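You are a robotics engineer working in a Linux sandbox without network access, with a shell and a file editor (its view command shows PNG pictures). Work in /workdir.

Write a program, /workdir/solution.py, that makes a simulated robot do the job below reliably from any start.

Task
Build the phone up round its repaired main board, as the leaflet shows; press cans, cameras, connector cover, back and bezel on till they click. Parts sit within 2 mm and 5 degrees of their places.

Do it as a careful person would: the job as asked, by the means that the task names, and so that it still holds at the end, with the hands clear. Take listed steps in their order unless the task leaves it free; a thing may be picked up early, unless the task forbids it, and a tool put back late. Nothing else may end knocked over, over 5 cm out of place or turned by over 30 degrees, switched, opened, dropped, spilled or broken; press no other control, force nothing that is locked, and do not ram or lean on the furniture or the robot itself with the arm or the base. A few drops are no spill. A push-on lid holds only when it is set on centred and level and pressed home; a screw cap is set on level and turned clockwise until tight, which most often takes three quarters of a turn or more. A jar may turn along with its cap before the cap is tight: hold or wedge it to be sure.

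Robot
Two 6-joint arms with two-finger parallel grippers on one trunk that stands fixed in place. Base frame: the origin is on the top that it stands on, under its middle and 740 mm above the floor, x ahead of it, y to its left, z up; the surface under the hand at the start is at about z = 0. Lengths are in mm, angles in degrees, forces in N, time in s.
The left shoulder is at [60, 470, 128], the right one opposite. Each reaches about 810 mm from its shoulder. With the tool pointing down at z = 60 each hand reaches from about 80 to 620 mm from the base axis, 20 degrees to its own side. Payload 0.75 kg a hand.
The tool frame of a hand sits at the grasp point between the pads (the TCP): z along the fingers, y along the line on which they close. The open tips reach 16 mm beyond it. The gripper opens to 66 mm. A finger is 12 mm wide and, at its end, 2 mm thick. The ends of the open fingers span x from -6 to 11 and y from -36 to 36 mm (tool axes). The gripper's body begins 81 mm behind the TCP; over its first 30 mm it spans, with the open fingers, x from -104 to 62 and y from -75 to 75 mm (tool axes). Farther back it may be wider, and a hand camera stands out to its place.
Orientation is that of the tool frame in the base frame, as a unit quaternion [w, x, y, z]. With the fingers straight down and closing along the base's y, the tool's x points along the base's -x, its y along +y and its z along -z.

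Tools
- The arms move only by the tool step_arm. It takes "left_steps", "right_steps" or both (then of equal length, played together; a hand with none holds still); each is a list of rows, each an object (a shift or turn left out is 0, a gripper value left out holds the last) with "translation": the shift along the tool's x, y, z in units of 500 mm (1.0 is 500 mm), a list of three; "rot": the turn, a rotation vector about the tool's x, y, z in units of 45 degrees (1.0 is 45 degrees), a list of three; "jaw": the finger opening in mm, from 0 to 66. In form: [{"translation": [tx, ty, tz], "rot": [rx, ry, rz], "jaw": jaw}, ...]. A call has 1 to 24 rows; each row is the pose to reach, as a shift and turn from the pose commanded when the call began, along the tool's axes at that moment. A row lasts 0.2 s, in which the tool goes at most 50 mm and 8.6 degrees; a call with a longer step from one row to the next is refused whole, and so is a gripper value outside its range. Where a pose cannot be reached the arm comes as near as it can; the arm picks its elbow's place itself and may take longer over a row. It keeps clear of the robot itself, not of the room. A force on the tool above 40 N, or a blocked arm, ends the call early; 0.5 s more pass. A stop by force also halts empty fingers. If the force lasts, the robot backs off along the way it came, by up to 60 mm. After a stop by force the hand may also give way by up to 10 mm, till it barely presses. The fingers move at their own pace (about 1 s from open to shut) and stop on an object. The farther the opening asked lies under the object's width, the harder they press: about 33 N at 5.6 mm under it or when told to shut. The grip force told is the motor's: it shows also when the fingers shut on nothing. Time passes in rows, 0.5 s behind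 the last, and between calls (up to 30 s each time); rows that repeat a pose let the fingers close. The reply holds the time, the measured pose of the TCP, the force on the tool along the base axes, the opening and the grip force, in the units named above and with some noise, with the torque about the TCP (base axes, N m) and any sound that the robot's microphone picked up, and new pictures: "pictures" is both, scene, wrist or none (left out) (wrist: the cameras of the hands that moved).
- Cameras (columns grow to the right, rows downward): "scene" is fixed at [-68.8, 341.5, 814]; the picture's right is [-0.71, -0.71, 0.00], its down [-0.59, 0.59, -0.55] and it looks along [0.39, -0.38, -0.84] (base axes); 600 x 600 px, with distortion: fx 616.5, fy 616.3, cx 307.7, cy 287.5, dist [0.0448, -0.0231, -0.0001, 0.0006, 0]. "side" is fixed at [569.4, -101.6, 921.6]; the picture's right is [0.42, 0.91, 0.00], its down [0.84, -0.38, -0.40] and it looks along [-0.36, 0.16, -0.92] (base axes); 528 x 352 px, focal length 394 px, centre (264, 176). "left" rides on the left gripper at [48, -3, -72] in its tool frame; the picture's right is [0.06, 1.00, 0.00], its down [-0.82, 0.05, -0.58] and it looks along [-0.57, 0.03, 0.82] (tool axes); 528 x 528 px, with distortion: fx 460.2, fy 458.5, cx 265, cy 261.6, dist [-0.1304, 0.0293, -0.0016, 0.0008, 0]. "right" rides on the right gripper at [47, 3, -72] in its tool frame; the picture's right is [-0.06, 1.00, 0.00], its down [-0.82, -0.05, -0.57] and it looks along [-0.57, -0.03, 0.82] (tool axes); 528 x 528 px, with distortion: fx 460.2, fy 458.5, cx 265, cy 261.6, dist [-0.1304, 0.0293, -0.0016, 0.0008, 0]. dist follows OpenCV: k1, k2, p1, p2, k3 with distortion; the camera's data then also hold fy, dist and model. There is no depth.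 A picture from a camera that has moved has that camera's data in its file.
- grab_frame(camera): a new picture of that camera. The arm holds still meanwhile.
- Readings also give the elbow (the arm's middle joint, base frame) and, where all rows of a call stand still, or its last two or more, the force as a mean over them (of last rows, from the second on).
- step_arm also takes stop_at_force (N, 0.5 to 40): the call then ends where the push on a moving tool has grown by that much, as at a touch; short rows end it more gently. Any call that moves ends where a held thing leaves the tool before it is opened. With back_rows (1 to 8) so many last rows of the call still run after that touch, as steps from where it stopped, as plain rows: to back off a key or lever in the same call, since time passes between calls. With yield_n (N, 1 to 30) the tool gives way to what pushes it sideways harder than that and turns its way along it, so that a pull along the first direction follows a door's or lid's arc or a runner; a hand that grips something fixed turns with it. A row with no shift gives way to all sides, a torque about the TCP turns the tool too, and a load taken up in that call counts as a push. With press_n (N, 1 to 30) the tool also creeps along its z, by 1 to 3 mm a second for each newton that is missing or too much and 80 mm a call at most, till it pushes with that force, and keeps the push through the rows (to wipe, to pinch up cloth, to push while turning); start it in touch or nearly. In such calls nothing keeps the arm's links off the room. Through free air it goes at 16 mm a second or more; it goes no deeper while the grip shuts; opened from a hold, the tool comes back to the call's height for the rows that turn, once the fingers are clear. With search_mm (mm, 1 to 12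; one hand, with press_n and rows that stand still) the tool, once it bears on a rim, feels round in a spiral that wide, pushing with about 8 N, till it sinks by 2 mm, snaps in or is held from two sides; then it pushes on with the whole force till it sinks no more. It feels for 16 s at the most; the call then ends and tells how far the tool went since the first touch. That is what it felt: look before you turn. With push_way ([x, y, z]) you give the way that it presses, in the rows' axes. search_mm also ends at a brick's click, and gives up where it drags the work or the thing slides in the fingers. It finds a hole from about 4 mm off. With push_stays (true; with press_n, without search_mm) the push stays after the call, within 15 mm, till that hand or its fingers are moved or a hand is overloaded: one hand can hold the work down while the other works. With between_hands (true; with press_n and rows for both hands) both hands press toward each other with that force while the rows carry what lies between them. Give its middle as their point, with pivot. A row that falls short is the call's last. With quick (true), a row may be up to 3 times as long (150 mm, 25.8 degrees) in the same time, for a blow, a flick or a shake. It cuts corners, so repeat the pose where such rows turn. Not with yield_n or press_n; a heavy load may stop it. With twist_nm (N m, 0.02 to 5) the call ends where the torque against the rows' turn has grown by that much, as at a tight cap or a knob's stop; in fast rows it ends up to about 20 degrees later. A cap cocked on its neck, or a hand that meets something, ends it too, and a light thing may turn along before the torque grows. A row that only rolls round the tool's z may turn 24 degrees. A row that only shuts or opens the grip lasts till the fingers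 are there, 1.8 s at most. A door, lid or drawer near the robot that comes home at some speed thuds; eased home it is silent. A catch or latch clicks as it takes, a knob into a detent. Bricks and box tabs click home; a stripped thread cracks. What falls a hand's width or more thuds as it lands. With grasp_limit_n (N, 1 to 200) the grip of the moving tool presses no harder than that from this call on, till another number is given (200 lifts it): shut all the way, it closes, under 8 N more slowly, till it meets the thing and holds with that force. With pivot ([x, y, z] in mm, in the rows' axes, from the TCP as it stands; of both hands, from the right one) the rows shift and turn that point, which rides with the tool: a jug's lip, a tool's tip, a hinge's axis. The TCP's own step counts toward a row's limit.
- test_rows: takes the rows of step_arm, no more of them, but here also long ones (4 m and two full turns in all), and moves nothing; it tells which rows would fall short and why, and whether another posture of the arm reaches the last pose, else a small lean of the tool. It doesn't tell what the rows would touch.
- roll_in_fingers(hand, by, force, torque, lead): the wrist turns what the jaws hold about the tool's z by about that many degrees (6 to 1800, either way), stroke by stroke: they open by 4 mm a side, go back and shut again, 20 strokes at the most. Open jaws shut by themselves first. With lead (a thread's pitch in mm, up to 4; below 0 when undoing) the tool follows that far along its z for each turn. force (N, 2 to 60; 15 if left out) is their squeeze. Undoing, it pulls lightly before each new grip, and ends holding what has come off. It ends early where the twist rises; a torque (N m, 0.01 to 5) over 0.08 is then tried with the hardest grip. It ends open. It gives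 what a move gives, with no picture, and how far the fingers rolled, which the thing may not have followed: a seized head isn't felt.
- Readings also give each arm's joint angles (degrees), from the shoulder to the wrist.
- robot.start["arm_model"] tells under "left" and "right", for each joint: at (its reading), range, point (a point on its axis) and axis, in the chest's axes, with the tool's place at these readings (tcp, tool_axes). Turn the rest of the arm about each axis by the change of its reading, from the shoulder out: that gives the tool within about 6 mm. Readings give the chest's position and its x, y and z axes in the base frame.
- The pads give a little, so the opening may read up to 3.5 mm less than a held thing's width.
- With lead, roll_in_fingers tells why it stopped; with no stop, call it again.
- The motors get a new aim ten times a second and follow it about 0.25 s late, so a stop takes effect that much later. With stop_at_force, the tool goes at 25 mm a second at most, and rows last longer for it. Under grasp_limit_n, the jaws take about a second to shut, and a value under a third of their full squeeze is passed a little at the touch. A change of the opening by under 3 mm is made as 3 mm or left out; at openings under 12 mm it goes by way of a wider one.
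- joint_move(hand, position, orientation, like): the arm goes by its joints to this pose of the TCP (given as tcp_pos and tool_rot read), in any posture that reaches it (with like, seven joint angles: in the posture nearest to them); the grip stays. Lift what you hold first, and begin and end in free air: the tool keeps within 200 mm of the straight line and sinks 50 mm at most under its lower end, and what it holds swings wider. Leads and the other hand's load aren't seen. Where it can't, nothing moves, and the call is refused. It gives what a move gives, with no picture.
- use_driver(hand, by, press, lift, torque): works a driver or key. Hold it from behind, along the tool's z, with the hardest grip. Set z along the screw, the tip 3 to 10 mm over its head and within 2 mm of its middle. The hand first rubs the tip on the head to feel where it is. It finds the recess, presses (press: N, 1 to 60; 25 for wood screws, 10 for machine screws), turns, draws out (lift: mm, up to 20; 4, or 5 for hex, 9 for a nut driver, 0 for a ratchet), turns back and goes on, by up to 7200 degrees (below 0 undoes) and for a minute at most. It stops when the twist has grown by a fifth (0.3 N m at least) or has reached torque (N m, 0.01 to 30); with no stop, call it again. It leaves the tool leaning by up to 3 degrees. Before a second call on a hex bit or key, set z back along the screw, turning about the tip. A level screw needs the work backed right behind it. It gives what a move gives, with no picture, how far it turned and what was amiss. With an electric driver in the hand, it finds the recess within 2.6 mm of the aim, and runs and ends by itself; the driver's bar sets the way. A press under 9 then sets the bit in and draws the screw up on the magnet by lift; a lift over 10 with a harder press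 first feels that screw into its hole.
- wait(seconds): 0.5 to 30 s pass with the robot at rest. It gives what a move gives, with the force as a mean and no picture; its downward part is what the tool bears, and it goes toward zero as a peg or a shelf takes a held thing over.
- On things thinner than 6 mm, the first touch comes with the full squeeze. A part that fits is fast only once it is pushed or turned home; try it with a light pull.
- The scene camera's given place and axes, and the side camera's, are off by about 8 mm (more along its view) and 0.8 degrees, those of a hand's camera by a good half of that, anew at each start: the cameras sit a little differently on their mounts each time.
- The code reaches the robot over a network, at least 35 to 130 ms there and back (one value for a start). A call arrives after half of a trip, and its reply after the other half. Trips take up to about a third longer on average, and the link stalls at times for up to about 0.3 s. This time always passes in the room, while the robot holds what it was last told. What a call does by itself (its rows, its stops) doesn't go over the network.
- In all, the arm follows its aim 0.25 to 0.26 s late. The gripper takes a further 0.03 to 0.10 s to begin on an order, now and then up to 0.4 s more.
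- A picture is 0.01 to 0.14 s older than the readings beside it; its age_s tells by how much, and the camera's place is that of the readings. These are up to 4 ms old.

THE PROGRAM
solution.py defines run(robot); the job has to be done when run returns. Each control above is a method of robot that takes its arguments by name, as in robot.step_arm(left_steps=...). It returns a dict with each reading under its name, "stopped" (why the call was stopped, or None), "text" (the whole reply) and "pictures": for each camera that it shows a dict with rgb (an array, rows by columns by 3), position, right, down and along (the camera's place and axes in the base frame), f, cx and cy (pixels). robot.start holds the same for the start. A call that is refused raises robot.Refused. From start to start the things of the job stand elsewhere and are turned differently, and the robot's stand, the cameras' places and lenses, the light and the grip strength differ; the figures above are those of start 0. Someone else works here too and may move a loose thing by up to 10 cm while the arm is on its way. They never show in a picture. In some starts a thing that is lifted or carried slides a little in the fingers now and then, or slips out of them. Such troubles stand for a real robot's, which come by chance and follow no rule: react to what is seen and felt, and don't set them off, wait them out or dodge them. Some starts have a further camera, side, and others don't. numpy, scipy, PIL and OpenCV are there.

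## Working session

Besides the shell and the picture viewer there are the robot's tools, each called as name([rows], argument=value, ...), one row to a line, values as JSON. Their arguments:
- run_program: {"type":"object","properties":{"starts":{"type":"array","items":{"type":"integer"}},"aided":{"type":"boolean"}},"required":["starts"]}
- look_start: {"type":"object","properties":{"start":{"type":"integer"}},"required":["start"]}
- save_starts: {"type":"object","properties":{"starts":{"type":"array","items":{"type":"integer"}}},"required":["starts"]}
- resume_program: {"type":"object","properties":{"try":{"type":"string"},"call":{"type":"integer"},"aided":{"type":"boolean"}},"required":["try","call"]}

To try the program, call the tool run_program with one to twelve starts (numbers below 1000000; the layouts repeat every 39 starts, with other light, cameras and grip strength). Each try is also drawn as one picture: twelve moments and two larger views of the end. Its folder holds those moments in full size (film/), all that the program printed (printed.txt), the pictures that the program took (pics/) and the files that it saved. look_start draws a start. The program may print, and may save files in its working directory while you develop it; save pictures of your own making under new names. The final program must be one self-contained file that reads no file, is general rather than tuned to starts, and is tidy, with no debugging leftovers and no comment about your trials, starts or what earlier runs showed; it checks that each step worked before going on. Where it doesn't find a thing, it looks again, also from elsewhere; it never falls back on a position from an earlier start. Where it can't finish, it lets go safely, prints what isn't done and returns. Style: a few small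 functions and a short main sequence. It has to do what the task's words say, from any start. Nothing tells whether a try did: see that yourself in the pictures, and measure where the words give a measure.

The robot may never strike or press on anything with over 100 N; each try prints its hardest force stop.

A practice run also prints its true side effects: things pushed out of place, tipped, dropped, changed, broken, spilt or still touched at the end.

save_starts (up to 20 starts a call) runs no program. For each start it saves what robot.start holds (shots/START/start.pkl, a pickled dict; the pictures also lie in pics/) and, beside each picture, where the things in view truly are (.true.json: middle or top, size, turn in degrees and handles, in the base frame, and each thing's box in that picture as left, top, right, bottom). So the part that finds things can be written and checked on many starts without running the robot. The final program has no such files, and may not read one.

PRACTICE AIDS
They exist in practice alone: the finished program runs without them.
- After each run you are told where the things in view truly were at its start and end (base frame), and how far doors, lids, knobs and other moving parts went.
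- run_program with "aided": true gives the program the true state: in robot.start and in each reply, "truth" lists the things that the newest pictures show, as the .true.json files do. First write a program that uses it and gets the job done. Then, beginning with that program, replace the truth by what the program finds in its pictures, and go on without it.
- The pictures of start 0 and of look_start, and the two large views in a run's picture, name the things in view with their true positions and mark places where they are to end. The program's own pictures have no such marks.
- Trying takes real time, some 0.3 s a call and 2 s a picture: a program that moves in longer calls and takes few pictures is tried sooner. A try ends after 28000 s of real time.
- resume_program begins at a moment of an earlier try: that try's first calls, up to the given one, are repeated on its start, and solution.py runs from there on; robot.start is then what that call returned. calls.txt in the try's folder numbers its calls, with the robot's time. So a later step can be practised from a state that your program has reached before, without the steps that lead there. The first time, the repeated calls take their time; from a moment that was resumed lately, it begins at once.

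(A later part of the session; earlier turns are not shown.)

```bash
cd /workdir && cat src/50_arm.py src/60_bench.py src/65_find.py
```

```text
# A finger's outline near its tip, from the middle of the tip's edge: far side, tip, near side.
FINGER = np.array([[(-5.9, .2, -2.4), (-24.5, 5.4, -53)], [(3.4, 0, 0), (-3.4, -.1, 0)],
                   [(9.6, 12.25, -23.85), (5.3, 2.5, -1.9)]])
FINGER_HULL = np.array([(-5.6, -.6, .6), (5.5, -.6, .6), (5.5, 2.2, .6), (-30, 6, -64), (15.5, 23, -48),
                        (-30, 70, -64), (15.5, 70, -48)])
TIPS = pose((3, 0, 17.3))
FINE, IDLE = [0, 2, 4], [1, 3, 5]
PARKED = backward("left", pose((250, 380, 217), DOWN))


class Arm:
    """Moves the fingertips to true poses, by a model of the arm that the pictures keep correcting."""

    def __init__(self, robot, world, side):
        self.robot, self.world, self.side = robot, world, side
        self.shoulder = links(side, np.zeros(6))[0][:2, 3]
        self.joints = [f"{side} joint {k}" for k in range(6)]
        self.tool, self.tips, self.camera = f"{side} tool", f"{side} tips", f"{side} camera"
        world.put(side, None, np.eye(4), (2, 2, 2, .3, .3, .3))
        for joint, parent, offset in zip(self.joints, [side] + self.joints, OFFSETS):
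            world.put(joint, parent, np.eye(4), (1, 1, 1, *offset))
        self.q, self.clicks = None, 0
        self.held = 0  # the opening at which the fingers last took a part
        self.take(robot.start)
        self.aim, self.ordered, self.jaw = self.q, self.order(self.q), self.opening
        view = View(robot.start["pictures"][side])
        world.put(self.camera, self.tool, inv(forward(side, self.q)) @ view.given, (3.3, 3.3, 6, .4, .4, .4))
        world.put(self.tips, self.tool, TIPS, (1, .3, 1.5, .1, .2, .1))
        self.see_fingers(view)

    def note(self, tool):
        """Note a reading of the tool's pose."""
        q = backward(self.side, tool)
        moved, self.q = np.zeros(6) if self.q is None else np.abs(q - self.q), q
        for joint, link, offset, way in zip(self.joints, links(self.side, q), OFFSETS, moved):
            self.world.nominal[joint] = link
            self.world.loosen(joint, np.r_[0, 0, 0, np.greater(offset, .2) * .008 * way ** .5])
        self.world.put(self.tool, self.joints[-1], np.eye(4), (.1, .1, .1, .05, .05, .05))

    def take(self, reply):
        turned = Rotation.from_quat(reply[self.side + "_tool_rot"], scalar_first=True).as_matrix()
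        self.note(pose(reply[self.side + "_tcp_pos"], turned))
        self.reply, self.opening = reply, reply[self.side + "_opening"]
        for sound in re.findall("snap|click|pop", " ".join(re.findall("heard.*", reply.get("text", "")))):
            self.clicks += -1 if sound == "pop" else 1

    def picture(self):
        self.play([self.aim], pictures="wrist")
        return View(self.reply["pictures"][self.side])

    def see(self):
        """A picture from this hand, with the fingers blanked out."""
        view = self.picture()
        for hull in self.both(FINGER_HULL):
            uv = view.pixels(carry(self.world.at(self.tips, self.camera), hull))
            cv2.fillConvexPoly(view.clear, cv2.convexHull(uv.astype(np.int32)), 0)
        return view

    def both(self, points, opening=None):
        """Points of one finger, for both fingers."""
        moved = points + (0, (self.opening if opening is None else opening) / 2, 0)
        return np.array([moved, moved * (1, -1, 1)])

    def see_fingers(self, view):
        """Learn where the fingers are before the camera. Tells whether they stood out from the ground well enough."""
        T = self.world.at(self.tips, self.camera)
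        one, other = carry(T, self.both(FINGER))
        start, end = np.r_[one, other[:, ::-1]].transpose(1, 0, 2)
        points = np.linspace(start, end, 14).reshape(-1, 3)
        aside = view.aside(points, np.tile(end - start, (14, 1)))
        fit = Edges(view, T, points, aside, np.full(points.shape, 40.)).fit(T, self.world.doubt(self.tips, self.camera))
        if fit.share > .72:
            self.world.correct(self.tips, self.camera, fit)
        return fit.share > .72

    def reached(self, q):
        """Where the tips truly are at these joint readings."""
        T = self.world.at(self.side)
        for joint, link in zip(self.joints, links(self.side, q)):
            T = T @ link @ self.world.error[joint]
        return T @ self.world.at(self.tips, self.joints[-1])

    def angles(self, goal):
        """The joint readings at which the tips truly have this pose, or None if it is out of reach."""
        q = plain = backward(self.side, goal @ inv(TIPS))
        for _ in range(4):
            q = q + plain - backward(self.side, self.reached(q) @ inv(TIPS))
        good = (q > LOWEST).all() and (q < HIGHEST).all() and norm((self.reached(q) - goal)[:3, 3]) < .3
        return q if good else None

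    def order(self, aim):
        """The pose to command for the joints to rest at these angles."""
        return forward(self.side, aim - sag(aim))

    def arrive(self, aim, reply):
        self.take(reply)
        self.aim = self.q if reply["stopped"] else aim
        self.ordered = self.order(self.aim)
        if reply["stopped"]:
            raise Trouble(reply["stopped"].split(";")[0])

    def swing(self, aim):
        """Go to these joint angles through free air; this also fixes the pose from which later rows count."""
        T = self.order(aim)
        self.arrive(aim, self.robot.joint_move(
            hand=self.side, position=list(T[:3, 3]), like=list(np.insert(aim, 2, 0)),
            orientation=list(Rotation.from_matrix(T[:3, :3]).as_quat(scalar_first=True))))

    def play(self, stations, pace=20, **options):
        """Aim the joints at each set of angles in turn, in rows of at most pace mm."""
        path, jaw = [], float(min(self.jaw, WIDE))
        for start, end in zip([self.aim] + stations, stations):
            way = gap(forward(self.side, start), forward(self.side, end))
            path += list(np.linspace(start, end, int(max(norm(way[:3]) / pace, norm(way[3:]) / 7)) + 2)[1:])
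        for aims in (path[k:k + 24] for k in range(0, len(path), 24)):
            steps = [untwist(inv(self.ordered) @ self.order(q)) for q in aims]
            rows = [{"translation": list(v[:3] / 500), "rot": list(v[3:] / 45), "jaw": jaw} for v in steps]
            self.arrive(aims[-1], self.robot.step_arm(**{self.side + "_steps": rows}, **options))

    def must_reach(self, goal):
        q = self.angles(goal)
        if q is None:
            raise Trouble(f"the {self.side} hand cannot reach there")
        return q

    def lead(self, way, gain=6):
        """How far beyond its goal each joint is aimed, to get there against its friction."""
        return np.clip(gain * way, -.9 * band(self.q), .9 * band(self.q))

    def go(self, *goals, pace=10):
        """Move the tips in straight lines through these poses; they stop within a few millimetres of the last."""
        here, q, stations = self.world.at(self.tips), self.q, []
        for goal in goals:
            way = gap(here, goal)
            count = int(max(norm(way[:3]), 2 * norm(way[3:])) / 35) + 1
            for k in range(1, count + 1):
                before, q = q, self.must_reach(shifted(here, way * k / count))
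                lead = self.lead((q - before) * count)
                stations += [before + lead, q + lead] if k == 1 else [q + lead]
            here = goal
        self.play(stations + [stations[-1], q], pace)

    def settle(self, goal, across=.25, height=.4, spin=.4, point=(0, 0, 0)):
        """Ease the tips, or a point they carry, to a pose close by. A fixed commanded orientation keeps the wrist quiet."""
        def missing():
            return carry(goal, point) - carry(self.world.at(self.tips), point)

        def near(slack):
            return norm(missing()[:2]) < across * slack and abs(missing()[2]) < height * slack

        for _ in range(6):
            if norm(missing()) < 3 and abs(gap(self.world.at(self.tips), goal)[5]) < spin:
                break
            self.go(goal, pace=5)
        rest, lever, even = self.aim, self.lever(), np.eye(6)[:, FINE]
        turns = lever[3:] @ (np.eye(6) - sag_slope(self.q))
        even[IDLE] = -solve(turns[:, IDLE], turns[:, FINE])
        for k in range(20):
            blocked = (np.abs(rest - self.q) > band(self.q) + .45)[FINE].any()
            if blocked or near(1 + max(k - 8, 0) / 6):
                break
            miss = missing()
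            miss[2] -= np.clip(miss[2], -height / 2, height / 2)
            need = np.zeros(6)
            need[FINE] = solve(lever[:3, FINE], miss)
            rest = self.slack(rest + even @ (.6 * need[FINE]))
            self.play([self.slack(rest + even @ self.lead(need, 3)[FINE])] * 2)
        self.aim = (rest + self.q) / 2 if blocked else rest

    def slack(self, aim):
        """This aim, with the shoulder's kept within its friction, as it would break loose with a jerk."""
        return np.r_[aim[0], np.clip(aim[1], *self.q[1] + np.array([-.6, .8]) * band(self.q)[1]), aim[2:]]

    def push(self, q, force):
        """Bend the joints so that the tips, which touch something at these readings, push on it with this force."""
        bend = np.degrees(force @ np.degrees(self.lever()[:3]) / 1000 / STIFFNESS)
        self.play([q + bend + self.lead(bend, 1)] * 2, 3)

    def rub(self, way):
        """Creep this way with the tips, bearing lightly on what lies under them."""
        q, start = self.q, self.world.at(self.tips)
        joints = np.eye(6)[:, FINE] @ inv(self.lever()[:3, FINE])
        moved, along, length = np.zeros(6), unit(way), norm(way)
        for ahead in np.arange(0, length + 8, 1.3):
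            aside = moved[:2] - along * (moved[:2] @ along)
            self.push(q + joints @ np.r_[ahead * along - aside, moved[2]], np.array([0, 0, -5]))
            moved = gap(start, self.world.at(self.tips))
            if moved[:2] @ along > length:
                break

    def roll(self, yaw):
        """Turn the tips about the vertical by the last joint alone."""
        need = np.eye(6)[5] * yaw / self.lever()[5, 5]
        self.play([np.r_[self.aim[:5], (self.q + need + self.lead(need))[5]]] * 2)

    def withdraw(self):
        """Rise clear of the work, whatever came before."""
        here = self.world.at(self.tips)
        inward = unit(self.shoulder - here[:2, 3])
        clear = flat(*inward * 15, max(80 - here[2, 3], 0)) @ here
        self.play([self.q + backward(self.side, goal @ inv(TIPS)) - backward(self.side, here @ inv(TIPS))
                   for goal in (flat(z=min(20, (clear - here)[2, 3])) @ here, clear)], 8)
        self.swing(self.aim)

    def park(self):
        if self.aim is not PARKED:
            self.withdraw()
            self.swing(PARKED)

    def lever(self):
        """How a degree of each joint moves the tips."""
        here = self.reached(self.q)
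        return np.stack([gap(here, self.reached(self.q + e / 100)) * 100 for e in np.eye(6)], 1)

    def grip(self, jaw, rows=3, **options):
        self.jaw = jaw
        self.play([self.aim] * rows, **options)


def sag_slope(q):
    return np.stack([sag(q + e) - sag(q) for e in np.eye(6)], 1)


def gap(here, there):
    """The shift and the turn from one pose to another, in the base's axes."""
    return np.r_[(there - here)[:3, 3], untwist(there @ inv(here))[3:]]


def shifted(here, way):
    """The pose that lies this gap away."""
    return pose(here[:3, 3] + way[:3], twist(way)[:3, :3] @ here[:3, :3])


# ---------------------------------------------------------------- the bench

SEEN = .45  # the share of a thing's edges that must meet the picture
# The middle of the stretch of table that is searched for each, at the height of what shows of it.
BASES = {"jig": (300, 0, 22), "left mat": (300, 200, 10), "right mat": (300, -200, 10)}
# Spreads of a pose: along x, y and z, then about them.
ROUGH = 40, 40, .3, .05, .05, 10
LAID = .7, .7, .1, .3, .3, 1.5
STIRRED = .2, .2, 0, 0, 0, .2
NUDGED = .6, .6, 0, 0, 0, .5
SLID = .2, .2, 1.5, 2, 2, .5


def facing(yaw, pitch=0):
    """Fingers down, turned about the vertical and leaning about the line on which they close."""
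    return turn("z", yaw) @ turn("y", pitch) @ DOWN


class Bench:
    """The arms and all that is known of the things before them."""

    def __init__(self, robot):
        self.robot, self.world, self.bodies = robot, World(), {}
        self.arms = {side: Arm(robot, self.world, side) for side in SIGN}
        self.arm, self.view = self.arms["left"], None  # the one at work, and its newest picture
        self.fast = set()  # the parts that have been pushed home
        self.tried = []  # the unusual grips that have been used
        self.add("jig", JIG, None, np.eye(4), np.zeros(6))
        self.add("frame", FRAME, "jig", np.eye(4), (.4, .4, .1, .1, .1, .3))
        for side, (_, rests) in RESTS.items():
            self.add(side + " mat", MATS[side], None, np.eye(4), np.zeros(6))
            for name, rest in rests.items():
                self.add(name, BODIES[name], side + " mat", flat(*rest[:2], REST_TOP), LAID)

    def add(self, name, body, parent, T, spread):
        self.bodies[name] = body
        self.world.put(name, parent, T, spread)

    def use(self, arm):
        """Work with this arm from now on, with the other out of its way."""
        if arm is not self.arm:
            self.arm.park()
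        self.arm = arm
        return arm

    def nearest(self, point):
        return min(self.arms.values(), key=lambda arm: norm(arm.shoulder - point[:2]))

    def under(self, name):
        """The things on which this one rests, from the bottom up, and itself."""
        return [other for other, _ in self.world.chain(name)[1:]]

    def sunk(self, points, but):
        """How deep each point lies in the things on the bench, apart from one."""
        depth = -points[:, 2]
        for name in self.bodies.keys() - self.upon(but):
            body, local = self.bodies[name], carry(inv(self.world.at(name)), points)
            depth = np.maximum(depth, body.tops[body.at(local[:, :2])] - local[:, 2])
        return depth

    def upon(self, name):
        """This thing and all that it carries."""
        return [other for other in self.bodies if name in dict(self.world.chain(other))]

    def fit(self, name, T=None, doubt=None):
        """Fit a thing to the newest picture, by default from where it is thought to be."""
        camera = self.arm.camera
        scene = {other: (body, self.world.at(other, camera)) for other, body in self.bodies.items()}
        if T is None:
            T, doubt = scene[name][1], self.world.doubt(name, camera)
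        scene.update({other: (self.bodies[other], T @ self.world.at(other, name)) for other in self.upon(name)})
        fits = [self.view.edges(self.bodies[name], T, scene.values(), gleam).fit(T, doubt) for gleam in GLEAMS]
        return max(fits, key=lambda fit: np.nan_to_num(fit.share))

    def refit(self, name, rough, spread):
        """Fit a thing from a rough pose in the base frame."""
        first = self.fit(name, inv(self.world.at(self.arm.camera)) @ rough, np.diag(np.square(spread)))
        return self.fit(name, first.pose, np.diag(np.square(spread) / 16))

    def look(self, *names):
        """Correct the poses of these things by a new picture. Tells which of them were seen, and how well."""
        self.view, seen = self.arm.see(), {}
        for name in names:
            fit = self.fit(name)
            if fit.share < .8 and name not in BASES:
                fit = self.follow(name, fit)
            if fit.share > SEEN:
                self.world.correct(name, self.arm.camera, fit)
                seen[name] = fit.share
        return seen

    def check(self, name, spread):
        """Make sure that a thing lies where it is thought to, within about this spread."""
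        for below in self.under(name)[1:-1]:
            self.world.loosen(below, STIRRED)
        self.world.loosen(name, spread)
        if name not in self.look(*self.under(name)):
            raise Trouble(f"the {name} is not where it should be")

    def follow(self, name, fit):
        """A better fit, if a held part has slid down between the fingers or a lying one has been nudged."""
        world, camera = self.world, self.arm.camera
        held = world.parent[name] == self.arm.tips
        spread = SLID if held else NUDGED
        moved = self.fit(name, world.at(name, camera), world.doubt(name, camera) + np.diag(np.square(spread)))
        if moved.share > max(fit.share + .13, SEEN) and (moved.move[2] < -.6 or not held):
            world.loosen(name, spread)
            return moved
        return fit

    def pattern(self, name):
        return plan_of([(self.bodies[other], self.world.at(other, name)) for other in self.upon(name)])

    def overlook(self):
        """Rough places of the jig and the mats, from the scene camera; an arm may hide one in either picture."""
        views = [View(reply["pictures"]["scene"]) for reply in (self.robot.start, self.robot.grab_frame(camera="scene"))]
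        for name, middle in BASES.items():
            found = best_of(find for view in views for find in view.spot(view.given, self.pattern(name), middle, 220))
            self.world.put(name, None, level(found), ROUGH)

    def vantages(self, point, distance):
        """Turn the camera on a point, from one side after another."""
        for yaw in np.array([55, 18, 88]) * SIGN[self.arm.side]:
            for pitch in 10, 0, -10, -20, -30:
                rot = facing(yaw, pitch)
                q = self.arm.angles(pose(point - rot @ (np.array([-.33, 0, .94]) * distance - (-45, 0, 89)), rot))
                if q is not None and q[2] > 42:
                    self.arm.swing(q)
                    yield
                    break

    def recognise(self, name, middle):
        """The best fit of the jig or a mat round a point in a new picture, if there is any."""
        self.view = self.arm.see()
        finds = ranked(self.view.spot(self.world.at(self.arm.camera), self.pattern(name), middle, 120))[:3]
        fits = [(score, self.refit(name, level(found), (5, 5, 10, 3, 3, 3))) for score, found in finds]
        return best_of([(0, None), *((score + fit.share, fit) for score, fit in fits if fit.share > SEEN)])

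    def survey(self, name):
        """Find the jig or a mat with the hand's camera: round its rough place, else in its stretch of table."""
        world, camera = self.world, self.arm.camera
        for middle in carry(world.at(name), (0, 0, BASES[name][2])), np.array(BASES[name]):
            for _ in self.vantages(middle, 260):
                if fit := self.recognise(name, middle):
                    miss = untwist(inv(fit.pose) @ world.at(name, camera))
                    if miss @ solve(world.doubt(name, camera) + np.eye(6), miss) > 16:
                        world.put(name, None, level(world.at(camera) @ fit.pose), ROUGH)
                    return world.correct(name, camera, fit)
        raise Trouble(f"the {name} was not found")

    def recheck(self, name):
        """Search for the jig or a mat if it no longer shows in its place, though a fallen part may just hide it."""
        if not any(self.look(name) for _ in self.vantages(self.world.at(name)[:3, 3], 260)):
            with suppress(Trouble):
                self.survey(name)

    def gauge_fingers(self):
        """Look at the half-shut fingers over one part of the mat after another, till they stand out from it."""
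        arm, mat = self.arm, self.world.at(self.arm.side + " mat")
        arm.grip(30)
        for point in carry(mat, [(0, 0, 0), (45, 0, 0), (0, 70, 0)]):
            if any(arm.see_fingers(arm.picture()) for _ in self.vantages(point, 260)):
                return arm.grip(WIDE)
        raise Trouble("the fingers were not made out")

    def get_to_know(self):
        """Find everything, and learn how each arm truly stands to it."""
        for arm in self.arms.values():
            arm.swing(PARKED)
        self.overlook()
        for side in "right", "left":
            self.use(self.arms[side])
            self.survey(side + " mat")
            self.gauge_fingers()
            self.survey("jig")
            self.check("frame", STIRRED)


# ---------------------------------------------------------------- looking for a part that has got away

SURE = .58  # the share of its edges that must meet the picture


def grain(plan):
    """How strong the edge at each cell is and which way it runs, whichever of its sides is the lighter."""
    dx, dy = (cv2.Sobel(np.sqrt(plan), -1, *axis) / 8 for axis in ((1, 0), (0, 1)))
    return np.dstack([(dx * dx - dy * dy).sum(2), (2 * dx * dy).sum(2)]) / (dx * dx + dy * dy + .07).sum(2)[..., None]


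def lookalikes(view, camera, body, middle, last):
    """Flat poses round a point at which the picture has a body's edges and colours, each with its likeness.

    Of turns that look alike, the one nearest to its last pose wins."""
    cell = np.clip(body.half.min() / 12, .55, 2)
    size = fft.next_fast_len(int((220 + 2 * norm(body.half)) / cell), True)
    grid = lattice(np.full(2, size), cell) + np.float32(middle)
    stamp = lattice(np.full(2, 2 * int(norm(body.half) / cell) + 1), cell)
    uv = view.pixels(carry(inv(camera), grid))
    plan = view.sample(uv, cell)

    def spectrum(*layers):
        return fft.rfft2(np.float32(np.dstack(layers)).transpose(2, 0, 1), (size, size))
    picture = spectrum(grain(plan) * view.shows(uv)[..., None], tints(plan), np.square(tints(plan)).sum(2))
    likeness = []
    for yaw in range(0, 360, 6):
        shape = body.at(carry(flat(yaw=-yaw), stamp)[..., :2])
        painted = cv2.GaussianBlur(np.float32(np.where(shape[..., None], body.colours[shape], TABLE)), (0, 0), .8)
        lines, colours, area = grain(painted), tints(painted), (shape[..., None] > 0) / (shape > 0).sum()
        both = picture * spectrum(lines / norm(lines, axis=2).sum(), -2 * colours * area, area).conj()
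        unlike = fft.irfft2(both[2:].sum(0), (size, size)) + (np.square(colours) * area).sum()
        likeness.append(fft.irfft2(both[:2].sum(0), (size, size)) - .5 * np.sqrt(unlike.clip(0))
                        + .05 * np.cos(np.radians(yaw - yaw_of(last))))
    likeness = np.float32(likeness)[:, :-len(stamp), :-len(stamp)]
    best, grid = likeness.max(0), grid[len(stamp) // 2:, len(stamp) // 2:]
    return [(best[i, j], flat(*grid[i, j], 6 * likeness[:, i, j].argmax()))
            for i, j in np.argwhere(best == cv2.dilate(best, np.ones((13, 13))))]


def resting(bench, name, T):
    """The pose in which a part, at this place and turn, lies on what is under it."""
    body = BODIES[name]
    foot = lattice(((2 * body.half - 3) / 1.3 + 1).astype(int), 1.3).reshape(-1, 3)
    foot = foot[body.at(foot[:, :2]) > 0]
    a, b, z = linprog((0, 0, 1), -(foot + (0, 0, 1)), -bench.sunk(carry(level(T), foot), name),
                      bounds=[(-.8, .8), (-.8, .8), (0, None)]).x
    return level(T) @ pose((0, 0, z), Rotation.align_vectors([(-a, -b, 1)], [(0, 0, 1)])[0].as_matrix())


def lying(T):
    """The spread of a fallen part's pose; a slanting one is less sure."""
    slant = min(tilt_of(T), 10)
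    return 1.5 + slant / 5, 1.5 + slant / 5, .5 + slant / 5, 2 + slant / 2, 2 + slant / 2, 5


def sightings(bench, name, middle, last):
    """Poses, best first, at which the newest picture may show a part lying round a point."""
    body, camera, scored = BODIES[name], bench.world.at(bench.arm.camera), []
    finds = [find for height in (8, 28) for find in lookalikes(bench.view, camera, body, (*middle[:2], height), last)]
    for likeness, T in ranked(finds)[:8]:
        ray = (T - camera)[:3, 3]
        for _ in range(3):
            T = flat(*ray * (resting(bench, name, T)[2, 3] + body.tops[1] - T[2, 3]) / ray[2]) @ T
        T = resting(bench, name, T)
        fit = bench.refit(name, T, lying(T))
        if fit.share > SURE:
            scored.append((fit.share + likeness, camera @ fit.pose))
    return [T for _, T in ranked(scored)]


def confirm(bench, part, T):
    """Whether closer looks from two sides bear out that a part lies at this pose; if so, it is noted there."""
    world, name, votes = bench.world, part.name, 0
    ground = min(("frame", "left mat", "right mat"), key=lambda other: norm((world.at(other) - T)[:2, 3]))
    world.put(name, ground, inv(world.at(ground)) @ T, lying(T))
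    for _ in bench.vantages(T[:3, 3], 135 + part.body.half.max()):
        votes += 1 if bench.look(*bench.under(name)).get(name, 0) > part.sure else -1
        if abs(votes) == 2:
            break
    rest = resting(bench, name, world.at(name))
    if tilt_of(rest) < 1 and norm(gap(world.at(name), rest)[2:5] / (1.5, 4, 4)) < 1:
        world.put(name, ground, inv(world.at(ground)) @ rest, LAID)
    return votes > 0


def find(bench, part):
    """Look for a part where it was last known, then round there, then all over the bench."""
    world, last = bench.world, bench.world.at(part.name)
    bench.use(bench.nearest(last[:3, 3]))
    if world.parent[part.name] and confirm(bench, part, last):
        return
    for T in last, *(world.at(base) for base in sorted(BASES, key=lambda base: norm(world.at(base) - last))):
        bench.use(bench.nearest(T[:3, 3]))
        for _ in bench.vantages((*T[:2, 3], 8), 210):
            bench.look(*BASES)
            if any(confirm(bench, part, seen) for seen in sightings(bench, part.name, T[:3, 3], last)[:2]):
                return
    raise Hopeless(f"the {part.name} was not found")
```

```bash
cd /workdir && cat src/10_geom.py src/30_vision.py src/35_models.py src/40_kin.py
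```

```text
# ---------------------------------------------------------------- geometry (mm, degrees)


def turn(axis, degrees):
    return cv2.Rodrigues(np.radians(degrees) * np.eye(3)["xyz".index(axis)])[0]


def pose(xyz=(0, 0, 0), rot=np.eye(3)):
    T = np.eye(4)
    T[:3, :3], T[:3, 3] = rot, xyz
    return T


def flat(x=0, y=0, z=0, yaw=0):
    return pose((x, y, z), turn("z", yaw))


def twist(v):
    """The pose of a shift and a rotation vector."""
    return pose(v[:3], cv2.Rodrigues(np.radians(v[3:]))[0])


def untwist(T):
    return np.r_[T[:3, 3], Rotation.from_matrix(T[:3, :3]).as_rotvec(degrees=True)]


def adjoint(T):
    """Turns a small twist of frame T into the same twist in T's parent."""
    A = block_diag(T[:3, :3], T[:3, :3])
    A[:3, 3:] = np.radians(np.cross(T[:3, 3], T[:3, :3].T).T)
    return A


def carry(T, points):
    return np.asarray(points) @ T[:3, :3].T + T[:3, 3]


def unit(v):
    return v / (norm(v, axis=-1, keepdims=True) + 1e-9)


def yaw_of(T):
    return np.degrees(np.arctan2(T[1, 0], T[0, 0]))


def tilt_of(T):
    return np.degrees(np.arccos(min(T[2, 2], 1)))


def level(T):
    """This pose, laid flat on the table."""
    return flat(*T[:2, 3], 0, yaw_of(T))


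class World:
    """A tree of frames, with a Kalman filter over the errors of all their poses."""

    def __init__(self):
        self.parent, self.nominal, self.error, self.slot = {}, {}, {}, {}
        self.cov = np.zeros((0, 0))

    def put(self, name, parent, T, spread):
        if name not in self.slot:
            self.slot[name] = slice(len(self.cov), len(self.cov) + 6)
            self.cov = np.pad(self.cov, (0, 6))
        self.parent[name], self.nominal[name], self.error[name] = parent, T, np.eye(4)
        self.cov[self.slot[name]] = self.cov[:, self.slot[name]] = 0
        self.loosen(name, spread)

    def move(self, name, parent, spread):
        """Hang a frame on another parent, where it is now."""
        change = np.eye(len(self.cov))
        change[self.slot[name]] = self.lever(name, parent)
        self.cov = change @ self.cov @ change.T
        self.nominal[name], self.error[name], self.parent[name] = self.at(name, parent), np.eye(4), parent
        self.loosen(name, spread)

    def loosen(self, name, spread):
        self.cov[self.slot[name], self.slot[name]] += np.diag(np.square(spread))

    def chain(self, name):
        """Each frame from the root down to this one, with its pose in the base frame."""
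        if name is None:
            return [(None, np.eye(4))]
        above = self.chain(self.parent[name])
        return above + [(name, above[-1][1] @ self.nominal[name] @ self.error[name])]

    def at(self, name, within=None):
        return inv(self.chain(within)[-1][1]) @ self.chain(name)[-1][1]

    def lever(self, name, within):
        """How the errors of all frames twist one frame as seen from another."""
        H, back = np.zeros((6, len(self.cov))), inv(self.at(name))
        for end, sign in (name, 1), (within, -1):
            for frame, T in self.chain(end)[1:]:
                H[:, self.slot[frame]] += sign * adjoint(back @ T)
        return H

    def doubt(self, name, within):
        H = self.lever(name, within)
        return H @ self.cov @ H.T + 1e-6 * np.eye(6)

    def correct(self, name, within, fit):
        """Take in where a picture showed one frame within another."""
        total = np.zeros(len(self.cov))
        for _ in range(3):
            H, miss = self.lever(name, within), untwist(inv(fit.pose) @ self.at(name, within))
            gain = self.cov @ H.T @ inv(np.eye(6) + fit.information @ H @ self.cov @ H.T)
            step = gain @ (fit.pull - fit.information @ (miss - H @ total)) - total
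            total += step
            for frame, slot in self.slot.items():
                self.error[frame] = self.error[frame] @ twist(step[slot])
        self.cov -= gain @ fit.information @ H @ self.cov
        self.cov = (self.cov + self.cov.T) / 2


# ---------------------------------------------------------------- seeing

EDGE_NOISE = 1.2  # pixels
PLAN_CELL = 3


def outline(x, y, w, h, r, spacing):
    """Points round a rounded rectangle, and the outward normals there."""
    points, normals = [], []
    for k, (u, v) in enumerate([(1, 1), (-1, 1), (-1, -1), (1, -1)]):
        corner = np.array([u * (w / 2 - r), v * (h / 2 - r)])
        n = int(np.ceil(r * 1.57 / spacing))
        a = np.pi / 2 * (k + (np.arange(n) + .5) / max(n, 1))
        arc = np.c_[np.cos(a), np.sin(a)]
        out = np.array([(0, 1), (-1, 0), (0, -1), (1, 0)][k])
        length = (h if k % 2 else w) - 2 * r
        n = int(round(length / spacing))
        along = np.outer((np.arange(n) + .5) / max(n, 1) * length, (-out[1], out[0]))
        points += [corner + r * arc, corner + r * out + along]
        normals += [arc, np.tile(out, (n, 1))]
    return np.vstack(points) + (x, y), np.vstack(normals)


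class Body:
    """A rigid thing as a height map of rounded rectangles, each painted over the ones before."""
    CELL = .1

    def __init__(self, bottom, shapes):
        self.bottom, self.shapes = bottom, shapes
        self.tops = np.array([-np.inf] + [s[5] for s in shapes])
        self.colours = np.array([(0, 0, 0)] + [s[6] for s in shapes], float)
        self.metal = np.array([False] + [s[6] in METALS for s in shapes])
        self.flank = np.array([1] + [np.nan if s[6] == TIN else .8 for s in shapes])  # tin sides mirror the ground
        self.half = np.max([np.abs(s[:2]) + np.array(s[2:4]) / 2 for s in shapes], 0) + 1
        self.map = np.zeros((2 * self.half / self.CELL).astype(int)[::-1], np.uint8)
        for k, shape in enumerate(shapes, 1):
            rim = (outline(*shape[:5], self.CELL)[0] + self.half) / self.CELL
            cv2.fillConvexPoly(self.map, rim.astype(np.int32), k)
        self.levels = np.unique(np.r_[self.tops[1:], np.arange(bottom, self.tops.max(), .3)])[::-1]
        self.points, self.tangents = map(np.vstack, zip(*map(self.edges, range(len(shapes)))))

    def at(self, xy):
        cell = ((xy + self.half) / self.CELL).astype(int)
        return self.map[cell[..., 1].clip(0, len(self.map) - 1), cell[..., 0].clip(0, self.map.shape[1] - 1)]

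    def edges(self, k):
        """Points on the upper and lower edges of one shape, with the edges' directions."""
        shape = self.shapes[k]
        size = max(shape[2:4])
        xy, out = outline(*shape[:5], np.clip(size / 40, min(size / 8, .7), 3))
        inner, outer = self.at(xy - .2 * out), self.at(xy + .2 * out)
        high = np.maximum(self.tops[inner], self.tops[outer])
        low = np.minimum(self.tops[inner], self.tops[outer]).clip(self.bottom)
        own = (inner == k + 1) & (outer <= k)
        step = own & (high - low > .3)
        tangent = np.c_[-out[:, 1], out[:, 0], 0 * high]
        return np.r_[np.c_[xy, high][own], np.c_[xy, low][step]], np.r_[tangent[own], tangent[step]]

    def cast(self, T, rays, gleam):
        """Depth and colour where the camera's rays meet this body, whose pose in the camera is T."""
        eye, rays = inv(T)[:3, 3], rays @ T[:3, :3]
        depth, colour = np.full(len(rays), np.inf), np.zeros((len(rays), 3))
        t = (self.levels - eye[2]) / np.minimum(rays[:, 2:], -1e-3)
        ends = eye[:2] + t[:, [0, -1], None] * rays[:, None, :2]
        near = np.flatnonzero(((ends.min(1) < self.half) & (ends.max(1) > -self.half)).all(1) & (t[:, 0] > 0))
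        shape = self.at(eye[:2] + t[near, :, None] * rays[near, None, :2])
        inside = self.tops[shape] >= self.levels
        hit = np.flatnonzero(inside.any(1))
        level = inside[hit].argmax(1)
        shape = shape[hit, level]
        shade = np.where(self.tops[shape] > self.levels[level], self.flank[shape], np.where(self.metal[shape], gleam, 1))
        depth[near[hit]], colour[near[hit]] = t[near[hit], level], self.colours[shape] * shade[:, None]
        return depth, colour.clip(0, 250)


class View:
    """One picture. A scene is a list of bodies, each with its pose in the camera."""

    def __init__(self, picture):
        self.rgb = cv2.GaussianBlur(picture["rgb"].astype(np.float32), (0, 0), .7)
        self.f = np.array([picture["f"], picture.get("fy", picture["f"])])
        self.centre = np.array([picture["cx"], picture["cy"]])
        self.dist = picture.get("dist", np.zeros(5))
        axes = np.array([picture["right"], picture["down"], picture["along"]]).T
        self.given = pose(picture["position"], Rotation.from_matrix(axes).as_matrix())
        self.clear = np.zeros(self.rgb.shape[:2], np.uint8)
        self.clear[4:-4, 4:-4] = 1

    def pixels(self, points):
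        k1, k2, p1, p2, k3 = self.dist
        x, y = np.moveaxis(points[..., :2] / np.maximum(points[..., 2:], 1e-3), -1, 0).clip(-1.2, 1.2)
        r = x * x + y * y
        radial = 1 + r * (k1 + r * (k2 + r * k3))
        return np.stack([x * radial + 2 * p1 * x * y + p2 * (r + 2 * x * x),
                         y * radial + 2 * p2 * x * y + p1 * (r + 2 * y * y)], -1) * self.f + self.centre

    def sample(self, uv, blur=0):
        image = cv2.GaussianBlur(self.rgb, (0, 0), blur) if blur else self.rgb
        return cv2.remap(image, uv.astype(np.float32), None, cv2.INTER_LINEAR)

    def shows(self, uv):
        return self.clear[uv[..., 1].clip(0, len(self.clear) - 1).astype(int),
                          uv[..., 0].clip(0, self.clear.shape[1] - 1).astype(int)] > 0

    def edges(self, body, T, scene, gleam):
        """The edge points of a body that should show in a scene, with the change of colour at each."""
        points, tangents = carry(T, body.points), body.tangents @ T[:3, :3].T
        shown = self.shows(self.pixels(points))
        points, aside = points[shown], self.aside(points[shown], tangents[shown])
        rays = np.r_[points + 1.3 * aside, points - 1.3 * aside] / np.tile(points[:, 2:], (2, 1))
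        depth, colour = np.full(len(rays), np.inf), np.tile(np.array(TABLE, float), (len(rays), 1))
        for other, P in scene:
            d, c = other.cast(P, rays, gleam)
            colour[d < depth], depth = c[d < depth], np.minimum(d, depth)
        ahead, behind = colour.reshape(2, -1, 3)
        contrast = norm(unit(ahead) - unit(behind), axis=1) + np.abs(np.log(ahead.sum(1) / behind.sum(1)))
        good = (norm(ahead - behind, axis=1) > 22) & (contrast > .25)
        good &= np.abs(depth.reshape(2, -1).min(0) - points[:, 2]) < 1 + points[:, 2] / 150
        return Edges(self, T, points[good], aside[good], (ahead - behind)[good])

    def aside(self, points, tangents):
        """A step of one pixel across each edge."""
        return unit(np.cross(points, tangents)) * points[:, 2:] / self.f[0]

    def spot(self, camera, pattern, middle, reach):
        """Poses at which a pattern may lie flat within reach of a point, each with its score."""
        filled = np.where(self.clear[..., None], self.rgb, np.median(self.rgb[::4, ::4], (0, 1))).astype(np.float32)
        filled = tints(cv2.GaussianBlur(filled, (0, 0), .4 * PLAN_CELL * self.f[0] / norm(camera[:3, 3] - middle)))
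        spread, finds = int(reach / PLAN_CELL), []
        grid = lattice(np.array(pattern.shape[1::-1]) + 2 * spread, PLAN_CELL)
        for yaw in np.arange(-180, 180, 5):
            uv = self.pixels(carry(np.float32(inv(camera) @ flat(*middle, yaw)), grid))
            plan = cv2.remap(filled, np.float32(uv), None, cv2.INTER_LINEAR, borderMode=cv2.BORDER_REPLICATE)
            _, best, _, cell = cv2.minMaxLoc(cv2.matchTemplate(plan, pattern, cv2.TM_CCOEFF_NORMED))
            finds.append((best, flat(*middle, yaw) @ flat(*(np.array(cell) - spread) * PLAN_CELL)))
        return [b for a, b, c in zip(finds[-1:] + finds, finds, finds[1:] + finds) if b[0] >= max(a[0], c[0])]


def ranked(scored):
    return sorted(scored, key=lambda pair: -pair[0])


def best_of(scored):
    return ranked(scored)[0][1]


def tints(rgb):
    """Brightness and two colour differences, which a change of light shifts but hardly stretches."""
    return np.log(rgb + 15) @ np.float32([[.1, .1, .1], [-1, 1, 0], [-.5, -.5, 1]]).T


def lattice(size, scale):
    x, y = ((np.arange(n) - (n - 1) / 2) * scale for n in size)
    return np.float32(np.dstack([*np.meshgrid(x, y), np.zeros(size[::-1])]))


def plan_of(things):
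    """Bodies at their poses on the table, seen from straight above; the first is the largest."""
    size = (2 * (things[0][0].half + 5) / PLAN_CELL).astype(int)
    grid = lattice(3 * size, PLAN_CELL / 3)
    image = np.tile(np.float32(TABLE), (*grid.shape[:2], 1))
    for body, T in things:
        shape = body.at(carry(inv(T), grid)[..., :2])
        image[shape > 0] = body.colours[shape[shape > 0]]
    return tints(cv2.resize(cv2.GaussianBlur(image, (0, 0), 1.5), size, interpolation=cv2.INTER_AREA))


class Edges:
    """Edge points of one thing, in its own frame, to be matched to a picture."""

    def __init__(self, view, T, points, aside, change):
        self.view, self.change = view, change
        self.points, self.aside = carry(inv(T), points), aside @ T[:3, :3]

    def project(self, T):
        """Places and normals in the picture, and how a twist of pose T shifts each edge along its normal."""
        def pixels(P):
            return self.view.pixels(carry(P, self.points))
        uv = pixels(T)
        normals = unit(self.view.pixels(carry(T, self.points + self.aside)) - uv)
        return uv, normals, np.stack([((pixels(T @ twist(e / 100)) - uv) * normals).sum(1) * 100
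                                      for e in np.eye(6)], 1)

    def offsets(self, uv, normals, reach):
        """How far along its normal each edge truly lies, and a weight for that."""
        line = uv[:, None] + np.arange(-reach - 1, reach + 1.1, .5)[:, None] * normals[:, None]
        value = (self.view.sample(line) * unit(self.change)[:, None]).sum(2)
        slope = (value[:, 2:] - value[:, :-2]) * self.view.shows(line[:, 1:-1])
        steps = np.arange(-reach, reach + .1, .5)
        before, middle, after = slope[:, :-2], slope[:, 1:-1], slope[:, 2:]
        peaks = np.where((middle > before) & (middle >= after) & (before * after != 0), middle, 0)
        best = (np.sqrt(peaks.clip(0)) * np.exp(-(steps / reach) ** 2 / 2)).argmax(1)
        a, b, c, peak = (x[np.arange(len(uv)), best] for x in (before, middle, after, peaks))
        fine = .25 * (a - c) / np.minimum(a - 2 * b + c, -1e-6)
        return steps[best] + fine.clip(-.3, .3), ((peak - 2) / 6).clip(0, 1)

    def scores(self, T, moves, blur):
        """For each twist of pose T, how well the colours on both sides of the edges match."""
        some = np.linspace(0, len(self.points) - 1, min(len(self.points), 150)).astype(int)
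        points, aside, change = self.points[some], self.aside[some] * blur, self.change[some]
        turned = T[:3, :3] @ Rotation.from_rotvec(moves[:, 3:], degrees=True).as_matrix()
        uv = self.view.pixels(np.float32(np.r_[points + aside, points - aside]) @ np.float32(turned).mT
                              + np.float32(carry(T, moves[:, None, :3])))
        ahead, behind = np.split(self.view.sample(uv, blur / 2), 2, axis=1)
        along = ((ahead - behind) * unit(change)).sum(2)
        across = norm(ahead - behind - along[..., None] * unit(change), axis=2)
        seen = np.logical_and(*np.split(self.view.shows(uv), 2, axis=1))
        return (np.tanh(2 * (along - across * (along > 0)) / norm(change, axis=1).clip(40)) * seen).mean(1)

    def search(self, T, doubt):
        """Coarse to fine, the twists of pose T that are worth refining."""
        random, J = np.random.default_rng(0), self.project(T)[2]
        scatter = np.sqrt(((J @ doubt) * J).sum(1).mean())
        if scatter < 1.2:
            return []

        def draw(cov, count):
            return random.normal(size=(count, 6)) @ np.linalg.cholesky(cov).T
        blur = np.clip(scatter / 3, 1.5, 7)
        moves = 1.3 * draw(doubt, int(np.clip(30 * scatter ** 2, 200, 3000)))
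        for _ in range(2 if scatter < 4 else 5):
            odds = self.scores(T, moves, blur) - .002 * ((moves @ inv(doubt)) * moves).sum(1)
            best = moves[np.argsort(-odds)[:16]]
            near = inv(inv(doubt) + 6 * J.T @ J / len(J) / blur ** 2)
            moves, blur = np.r_[best, np.repeat(best, 20, 0) + draw(near, 320)], max(1.5, blur * .7)
        return best[[0, 3, 9]]

    def align(self, T, doubt, move, reaches):
        """Refine a twist of pose T by least squares."""
        prior = inv(doubt)
        for reach in reaches:
            uv, normals, J = self.project(T @ twist(move))
            (offset, weight), step = self.offsets(uv, normals, reach), np.zeros(6)
            noise = EDGE_NOISE ** 2 * max(1, len(uv) / 150)
            for _ in range(4):
                miss = offset - J @ step
                w = weight / (1 + (4 * miss / reach) ** 2) ** 2 / noise
                information = J.T @ (J * w[:, None])
                step = solve(information + prior, J.T @ (w * offset) - prior @ move)
            move = move + step
        met = (weight > .1) * np.exp(-(miss / 1.2) ** 2)
        share = met.sum() / max(self.view.shows(uv).sum(), .6 * len(uv))
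        return Fit(T @ twist(move), share, move, information, prior @ move)

    def fit(self, T, doubt):
        if len(self.points) < 12:
            return Fit(T, np.nan)
        fits = [self.align(T, doubt, move, (4, 3, 2)) for move in (np.zeros(6), *self.search(T, doubt))]
        best = max(fits, key=lambda fit: fit.share - .002 * fit.move @ fit.pull)
        return self.align(T, doubt, best.move, (2, 2))


@dataclass
class Fit:
    """A pose in a picture, the share of edges that met there, and how firmly and which way they pull on it."""
    pose: np.ndarray
    share: float
    move: np.ndarray = None
    information: np.ndarray = None
    pull: np.ndarray = None


# ---------------------------------------------------------------- the kit (mm; y runs to the phone's top)

TABLE, MAT, PINK, WHITE = (90, 115, 95), (200, 195, 180), (185, 112, 122), (232, 230, 222)
STEEL, SHINY, TIN, FLOOR = (140, 140, 142), (185, 183, 178), (140, 140, 135), (92, 96, 100)
DARK, BLACK, GREY, LENS = (42, 42, 42), (22, 22, 22), (80, 80, 82), (30, 35, 65)
BLUE, NAVY, TEAL, CYAN = (45, 60, 175), (35, 58, 90), (40, 80, 88), (50, 138, 143)
GOLD, ORANGE, RED, GREEN = (190, 140, 40), (205, 125, 40), (200, 45, 50), (85, 130, 95)
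METALS = STEEL, SHINY, TIN, GOLD
GLEAMS = 1, 1.35, 1.8  # how much brighter metal may look, where it mirrors the light
BOTH = (-1, 1)


def box(w, h, top, colour, x=0, y=0, r=0):
    return x, y, w, h, r, top, colour


def disc(d, top, colour, x=0, y=0):
    return x, y, d, d, d / 2, top, colour


JIG = Body(0, [
    box(111.7, 195.7, 8, STEEL, r=8), box(51, 128, 22, BLACK),
    *[disc(7.2, 9.8, SHINY, 46 * u, 86 * v) for u in BOTH for v in BOTH],
    *[box(7, 13.5, 24.7, BLUE, 36.2 * u, y, .8) for u in BOTH for y in (62, -12)],
    *[box(35.5, 9.2, 26.2, BLUE, 0, 79.2 * v, .8) for v in BOTH]])
FRAME = Body(22.5, [
    box(63.5, 147.3, 31.4, TEAL, r=5.4), box(57.5, 141.3, 25.1, FLOOR, r=3.3),
    *[box(21.8, 9, 27.3, DARK, 18 * u, 66.2) for u in BOTH], box(57.5, 1.5, 27.3, DARK, y=61.9),
    *[box(57.5, 1.5, top, DARK, y=y) for y, top in ((20.8, 30.3), (-33.7, 30.2), (-50.5, 27.3))],
    *[box(1.4, 54.5, 30.3, DARK, 28.2 * u, -6.45) for u in BOTH], box(1.5, 20, 27.3, DARK, -5.25, -60.7),
    disc(14.3, 26.4, DARK, -17, -42.1), disc(10.5, 25.1, FLOOR, -17, -42.1),
    box(22.6, 15.3, 27.7, SHINY, 16.3, -42.2)])
SHAPES = {
    "main board": [
        box(56.7, 38, 1.5, NAVY, r=2), box(7.1, 11.2, 4.7, GREY, 21.5, 12.5, .5),
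        box(15, 15, 1.9, SHINY, -19, 8.9), box(13.2, 13.2, 1.6, NAVY, -19, 8.9),
        box(12.5, 12.5, 1.9, SHINY, -19, -8.1), box(10.7, 10.7, 1.6, NAVY, -19, -8.1),
        box(6.4, 2.2, 1.8, GOLD, -19, 8.9), box(5.1, 2.2, 1.8, GOLD, -19, -8.1),
        box(17.9, 20, 2.1, SHINY, 1, 5), box(15.6, 17.6, 2, DARK, 1, 5),
        box(9.9, 11.9, 2.1, SHINY, 20, -4), box(7.6, 9.6, 2, DARK, 20, -4),
        box(17.8, 4.9, 2.1, GOLD, 1, -13.5), box(15.6, 2.6, 2, DARK, 1, -13.5)],
    "large can": [box(19.9, 22, 2.4, TIN), *[disc(1, 2.4, DARK, 5 * u, 6 * v) for u in BOTH for v in BOTH]],
    "small can": [box(11.8, 14, 2.4, TIN), disc(1, 2.4, DARK)],
    "large camera": [box(12.4, 12.4, 3.6, DARK), box(12.2, 12.2, 3.8, TIN), disc(9.4, 4.1, DARK)],
    "small camera": [box(10, 10, 3.3, DARK), box(9.8, 9.8, 3.5, GOLD), disc(7.5, 3.9, DARK)],
    "connector cover": [box(20, 6.9, 2.2, ORANGE)],
    "coin motor": [disc(9.7, 3.5, TIN), disc(7.1, 3.6, RED)],
    "earpiece": [box(12.7, 6.8, 3.8, SHINY), box(9.5, 3.5, 3.9, DARK)],
    "charging board": [box(32.5, 18.7, .9, GREEN, r=2.2), box(8.5, 6.8, 3.5, SHINY, -11, -5.2, 1),
                       box(11.1, 4, 1.2, DARK, 7, 4.1)],
    "loudspeaker": [box(21.9, 18.5, 4.7, DARK, r=2.8), box(15.1, 11.2, 4.9, TIN), box(11, 7, 5, GREY)],
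    "battery": [box(53, 51.5, 4.1, WHITE, r=1.5), box(52.7, 7.7, 4.1, GOLD, y=21.6)],
    "coil plate": [box(53.7, 51.8, .7, DARK, r=1), disc(43.6, .9, ORANGE), disc(19.7, .9, DARK)],
    "SIM carrier": [box(23.2, 13, 1.4, TIN, -1, r=2), box(12.4, 9, 1.5, WHITE, -1), box(7.9, 6.3, 1.5, GOLD, -1.6),
                    box(2.4, 14.9, 2.2, TEAL, 11.3)],
    "back": [box(60.3, 144.4, 1, CYAN, r=5), disc(8.8, 1, DARK, -19, 50.3), disc(7, 1, DARK, -19, 33.3)],
    "bezel": [box(16.8, 32.9, 2.1, BLACK, r=2.6), disc(12.2, 2.4, TIN, y=8.5), disc(9.7, 2.4, LENS, y=8.5),
              disc(9, 2.4, TIN, y=-8.5), disc(6.5, 2.4, LENS, y=-8.5)]}
# Per hand: the width of its mat, and for each part its place on the mat and the size of its rest.
RESTS = {
    "left": (169.9, {
        "main board": (-35, -85, 41, 18), "earpiece": (48, 35, 7.8, 15.8), "coin motor": (45, -85, 15.9, 6.8),
        "loudspeaker": (-40, 90, 27.9, 9.9), "charging board": (30, 90, 39.9, 9.9),
        "large can": (-45, -20, 27.9, 10.8), "small can": (0, -20, 19.8, 7.9),
        "connector cover": (48, -20, 8.8, 15.8), "large camera": (-45, 35, 17.8, 7.8),
        "small camera": (0, 35, 15.8, 6.8)}),
    "right": (189.9, {
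        "back": (45, -30, 30, 100), "battery": (-50, -80, 31, 31), "coil plate": (-50, 0, 31, 31),
        "SIM carrier": (-62, 85, 14.8, 21.8), "bezel": (10, 90, 8.9, 39.8)})}
REST_TOP = 13
MATS = {side: Body(0, [box(width, 249.9, 5, MAT, r=6.3),
                       *[box(w, h, REST_TOP, PINK, x, y, .5) for x, y, w, h in rests.values()]])
        for side, (width, rests) in RESTS.items()}
BODIES = {name: Body(0, shapes) for name, shapes in SHAPES.items()}


# ---------------------------------------------------------------- the arms

UPPER_ARM, FOREARM, HAND, CRANK = 305.9, 300, 199.8, 11.3
WIDE = 66.
SIGN = {"left": -1, "right": 1}
FLANGE = turn("y", 90)
DOWN = turn("y", 180)
LOWEST, HIGHEST = np.array([-170, -60, 21, -170, 8, -170]), np.array([170, 68, 165, 170, 123, 170])
STIFFNESS = np.array([250, 265, 227, 80, 80, 40])  # N m a radian
OFFSETS = [(.2, .2, 1.2), (.2, .7, .2), (.2, 1.5, .2), (3, .2, .2), (.2, 2.5, .2), (.2, .2, 3)]


def links(side, q):
    s = SIGN[side]
    return [pose((60, -470 * s, 128), turn("z", s * q[0])), pose(rot=turn("y", q[1] + CRANK - 90)),
            pose((UPPER_ARM, 0, 0), turn("y", q[2] - CRANK)), pose((FOREARM, 0, 0), turn("x", s * q[3])),
            pose(rot=turn("y", q[4])), pose((HAND, 0, 0), turn("x", s * q[5]) @ FLANGE)]


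def forward(side, q):
    return np.linalg.multi_dot(links(side, q))


def backward(side, T):
    """The joint angles for a pose of the tool."""
    s = SIGN[side]
    wrist = carry(T, (0, 0, -HAND)) - (60, -470 * s, 128)
    span = min(norm(wrist), UPPER_ARM + FOREARM - .01)
    heading, bend, up = np.degrees([
        np.arctan2(wrist[1], wrist[0]),
        np.arccos((span ** 2 - UPPER_ARM ** 2 - FOREARM ** 2) / (2 * UPPER_ARM * FOREARM)),
        np.arcsin(unit(wrist)[2]) + np.arccos((UPPER_ARM ** 2 + span ** 2 - FOREARM ** 2) / (2 * UPPER_ARM * span))])
    hand = (turn("z", heading) @ turn("y", bend - up)).T @ T[:3, :3] @ FLANGE.T
    a, b, c = Rotation.from_matrix(hand).as_euler("XYX", degrees=True)
    return np.array([s * heading, 90 - CRANK - up, bend + CRANK, s * a, b, s * c])


def sag(q):
    """How far the arm's weight bends each joint."""
    upper, fore = np.sin(np.radians([q[1] + CRANK, q[1] + q[2]]))
    return np.array([0, 1.13 * upper + .8 * fore, .33 * fore, 0, .08, 0])


def band(q):
    """How far each joint's friction lets it trail its aim."""
    return np.array([.14, .45 + .45 * sag(q)[1], .33, .17, .28, .16])
```

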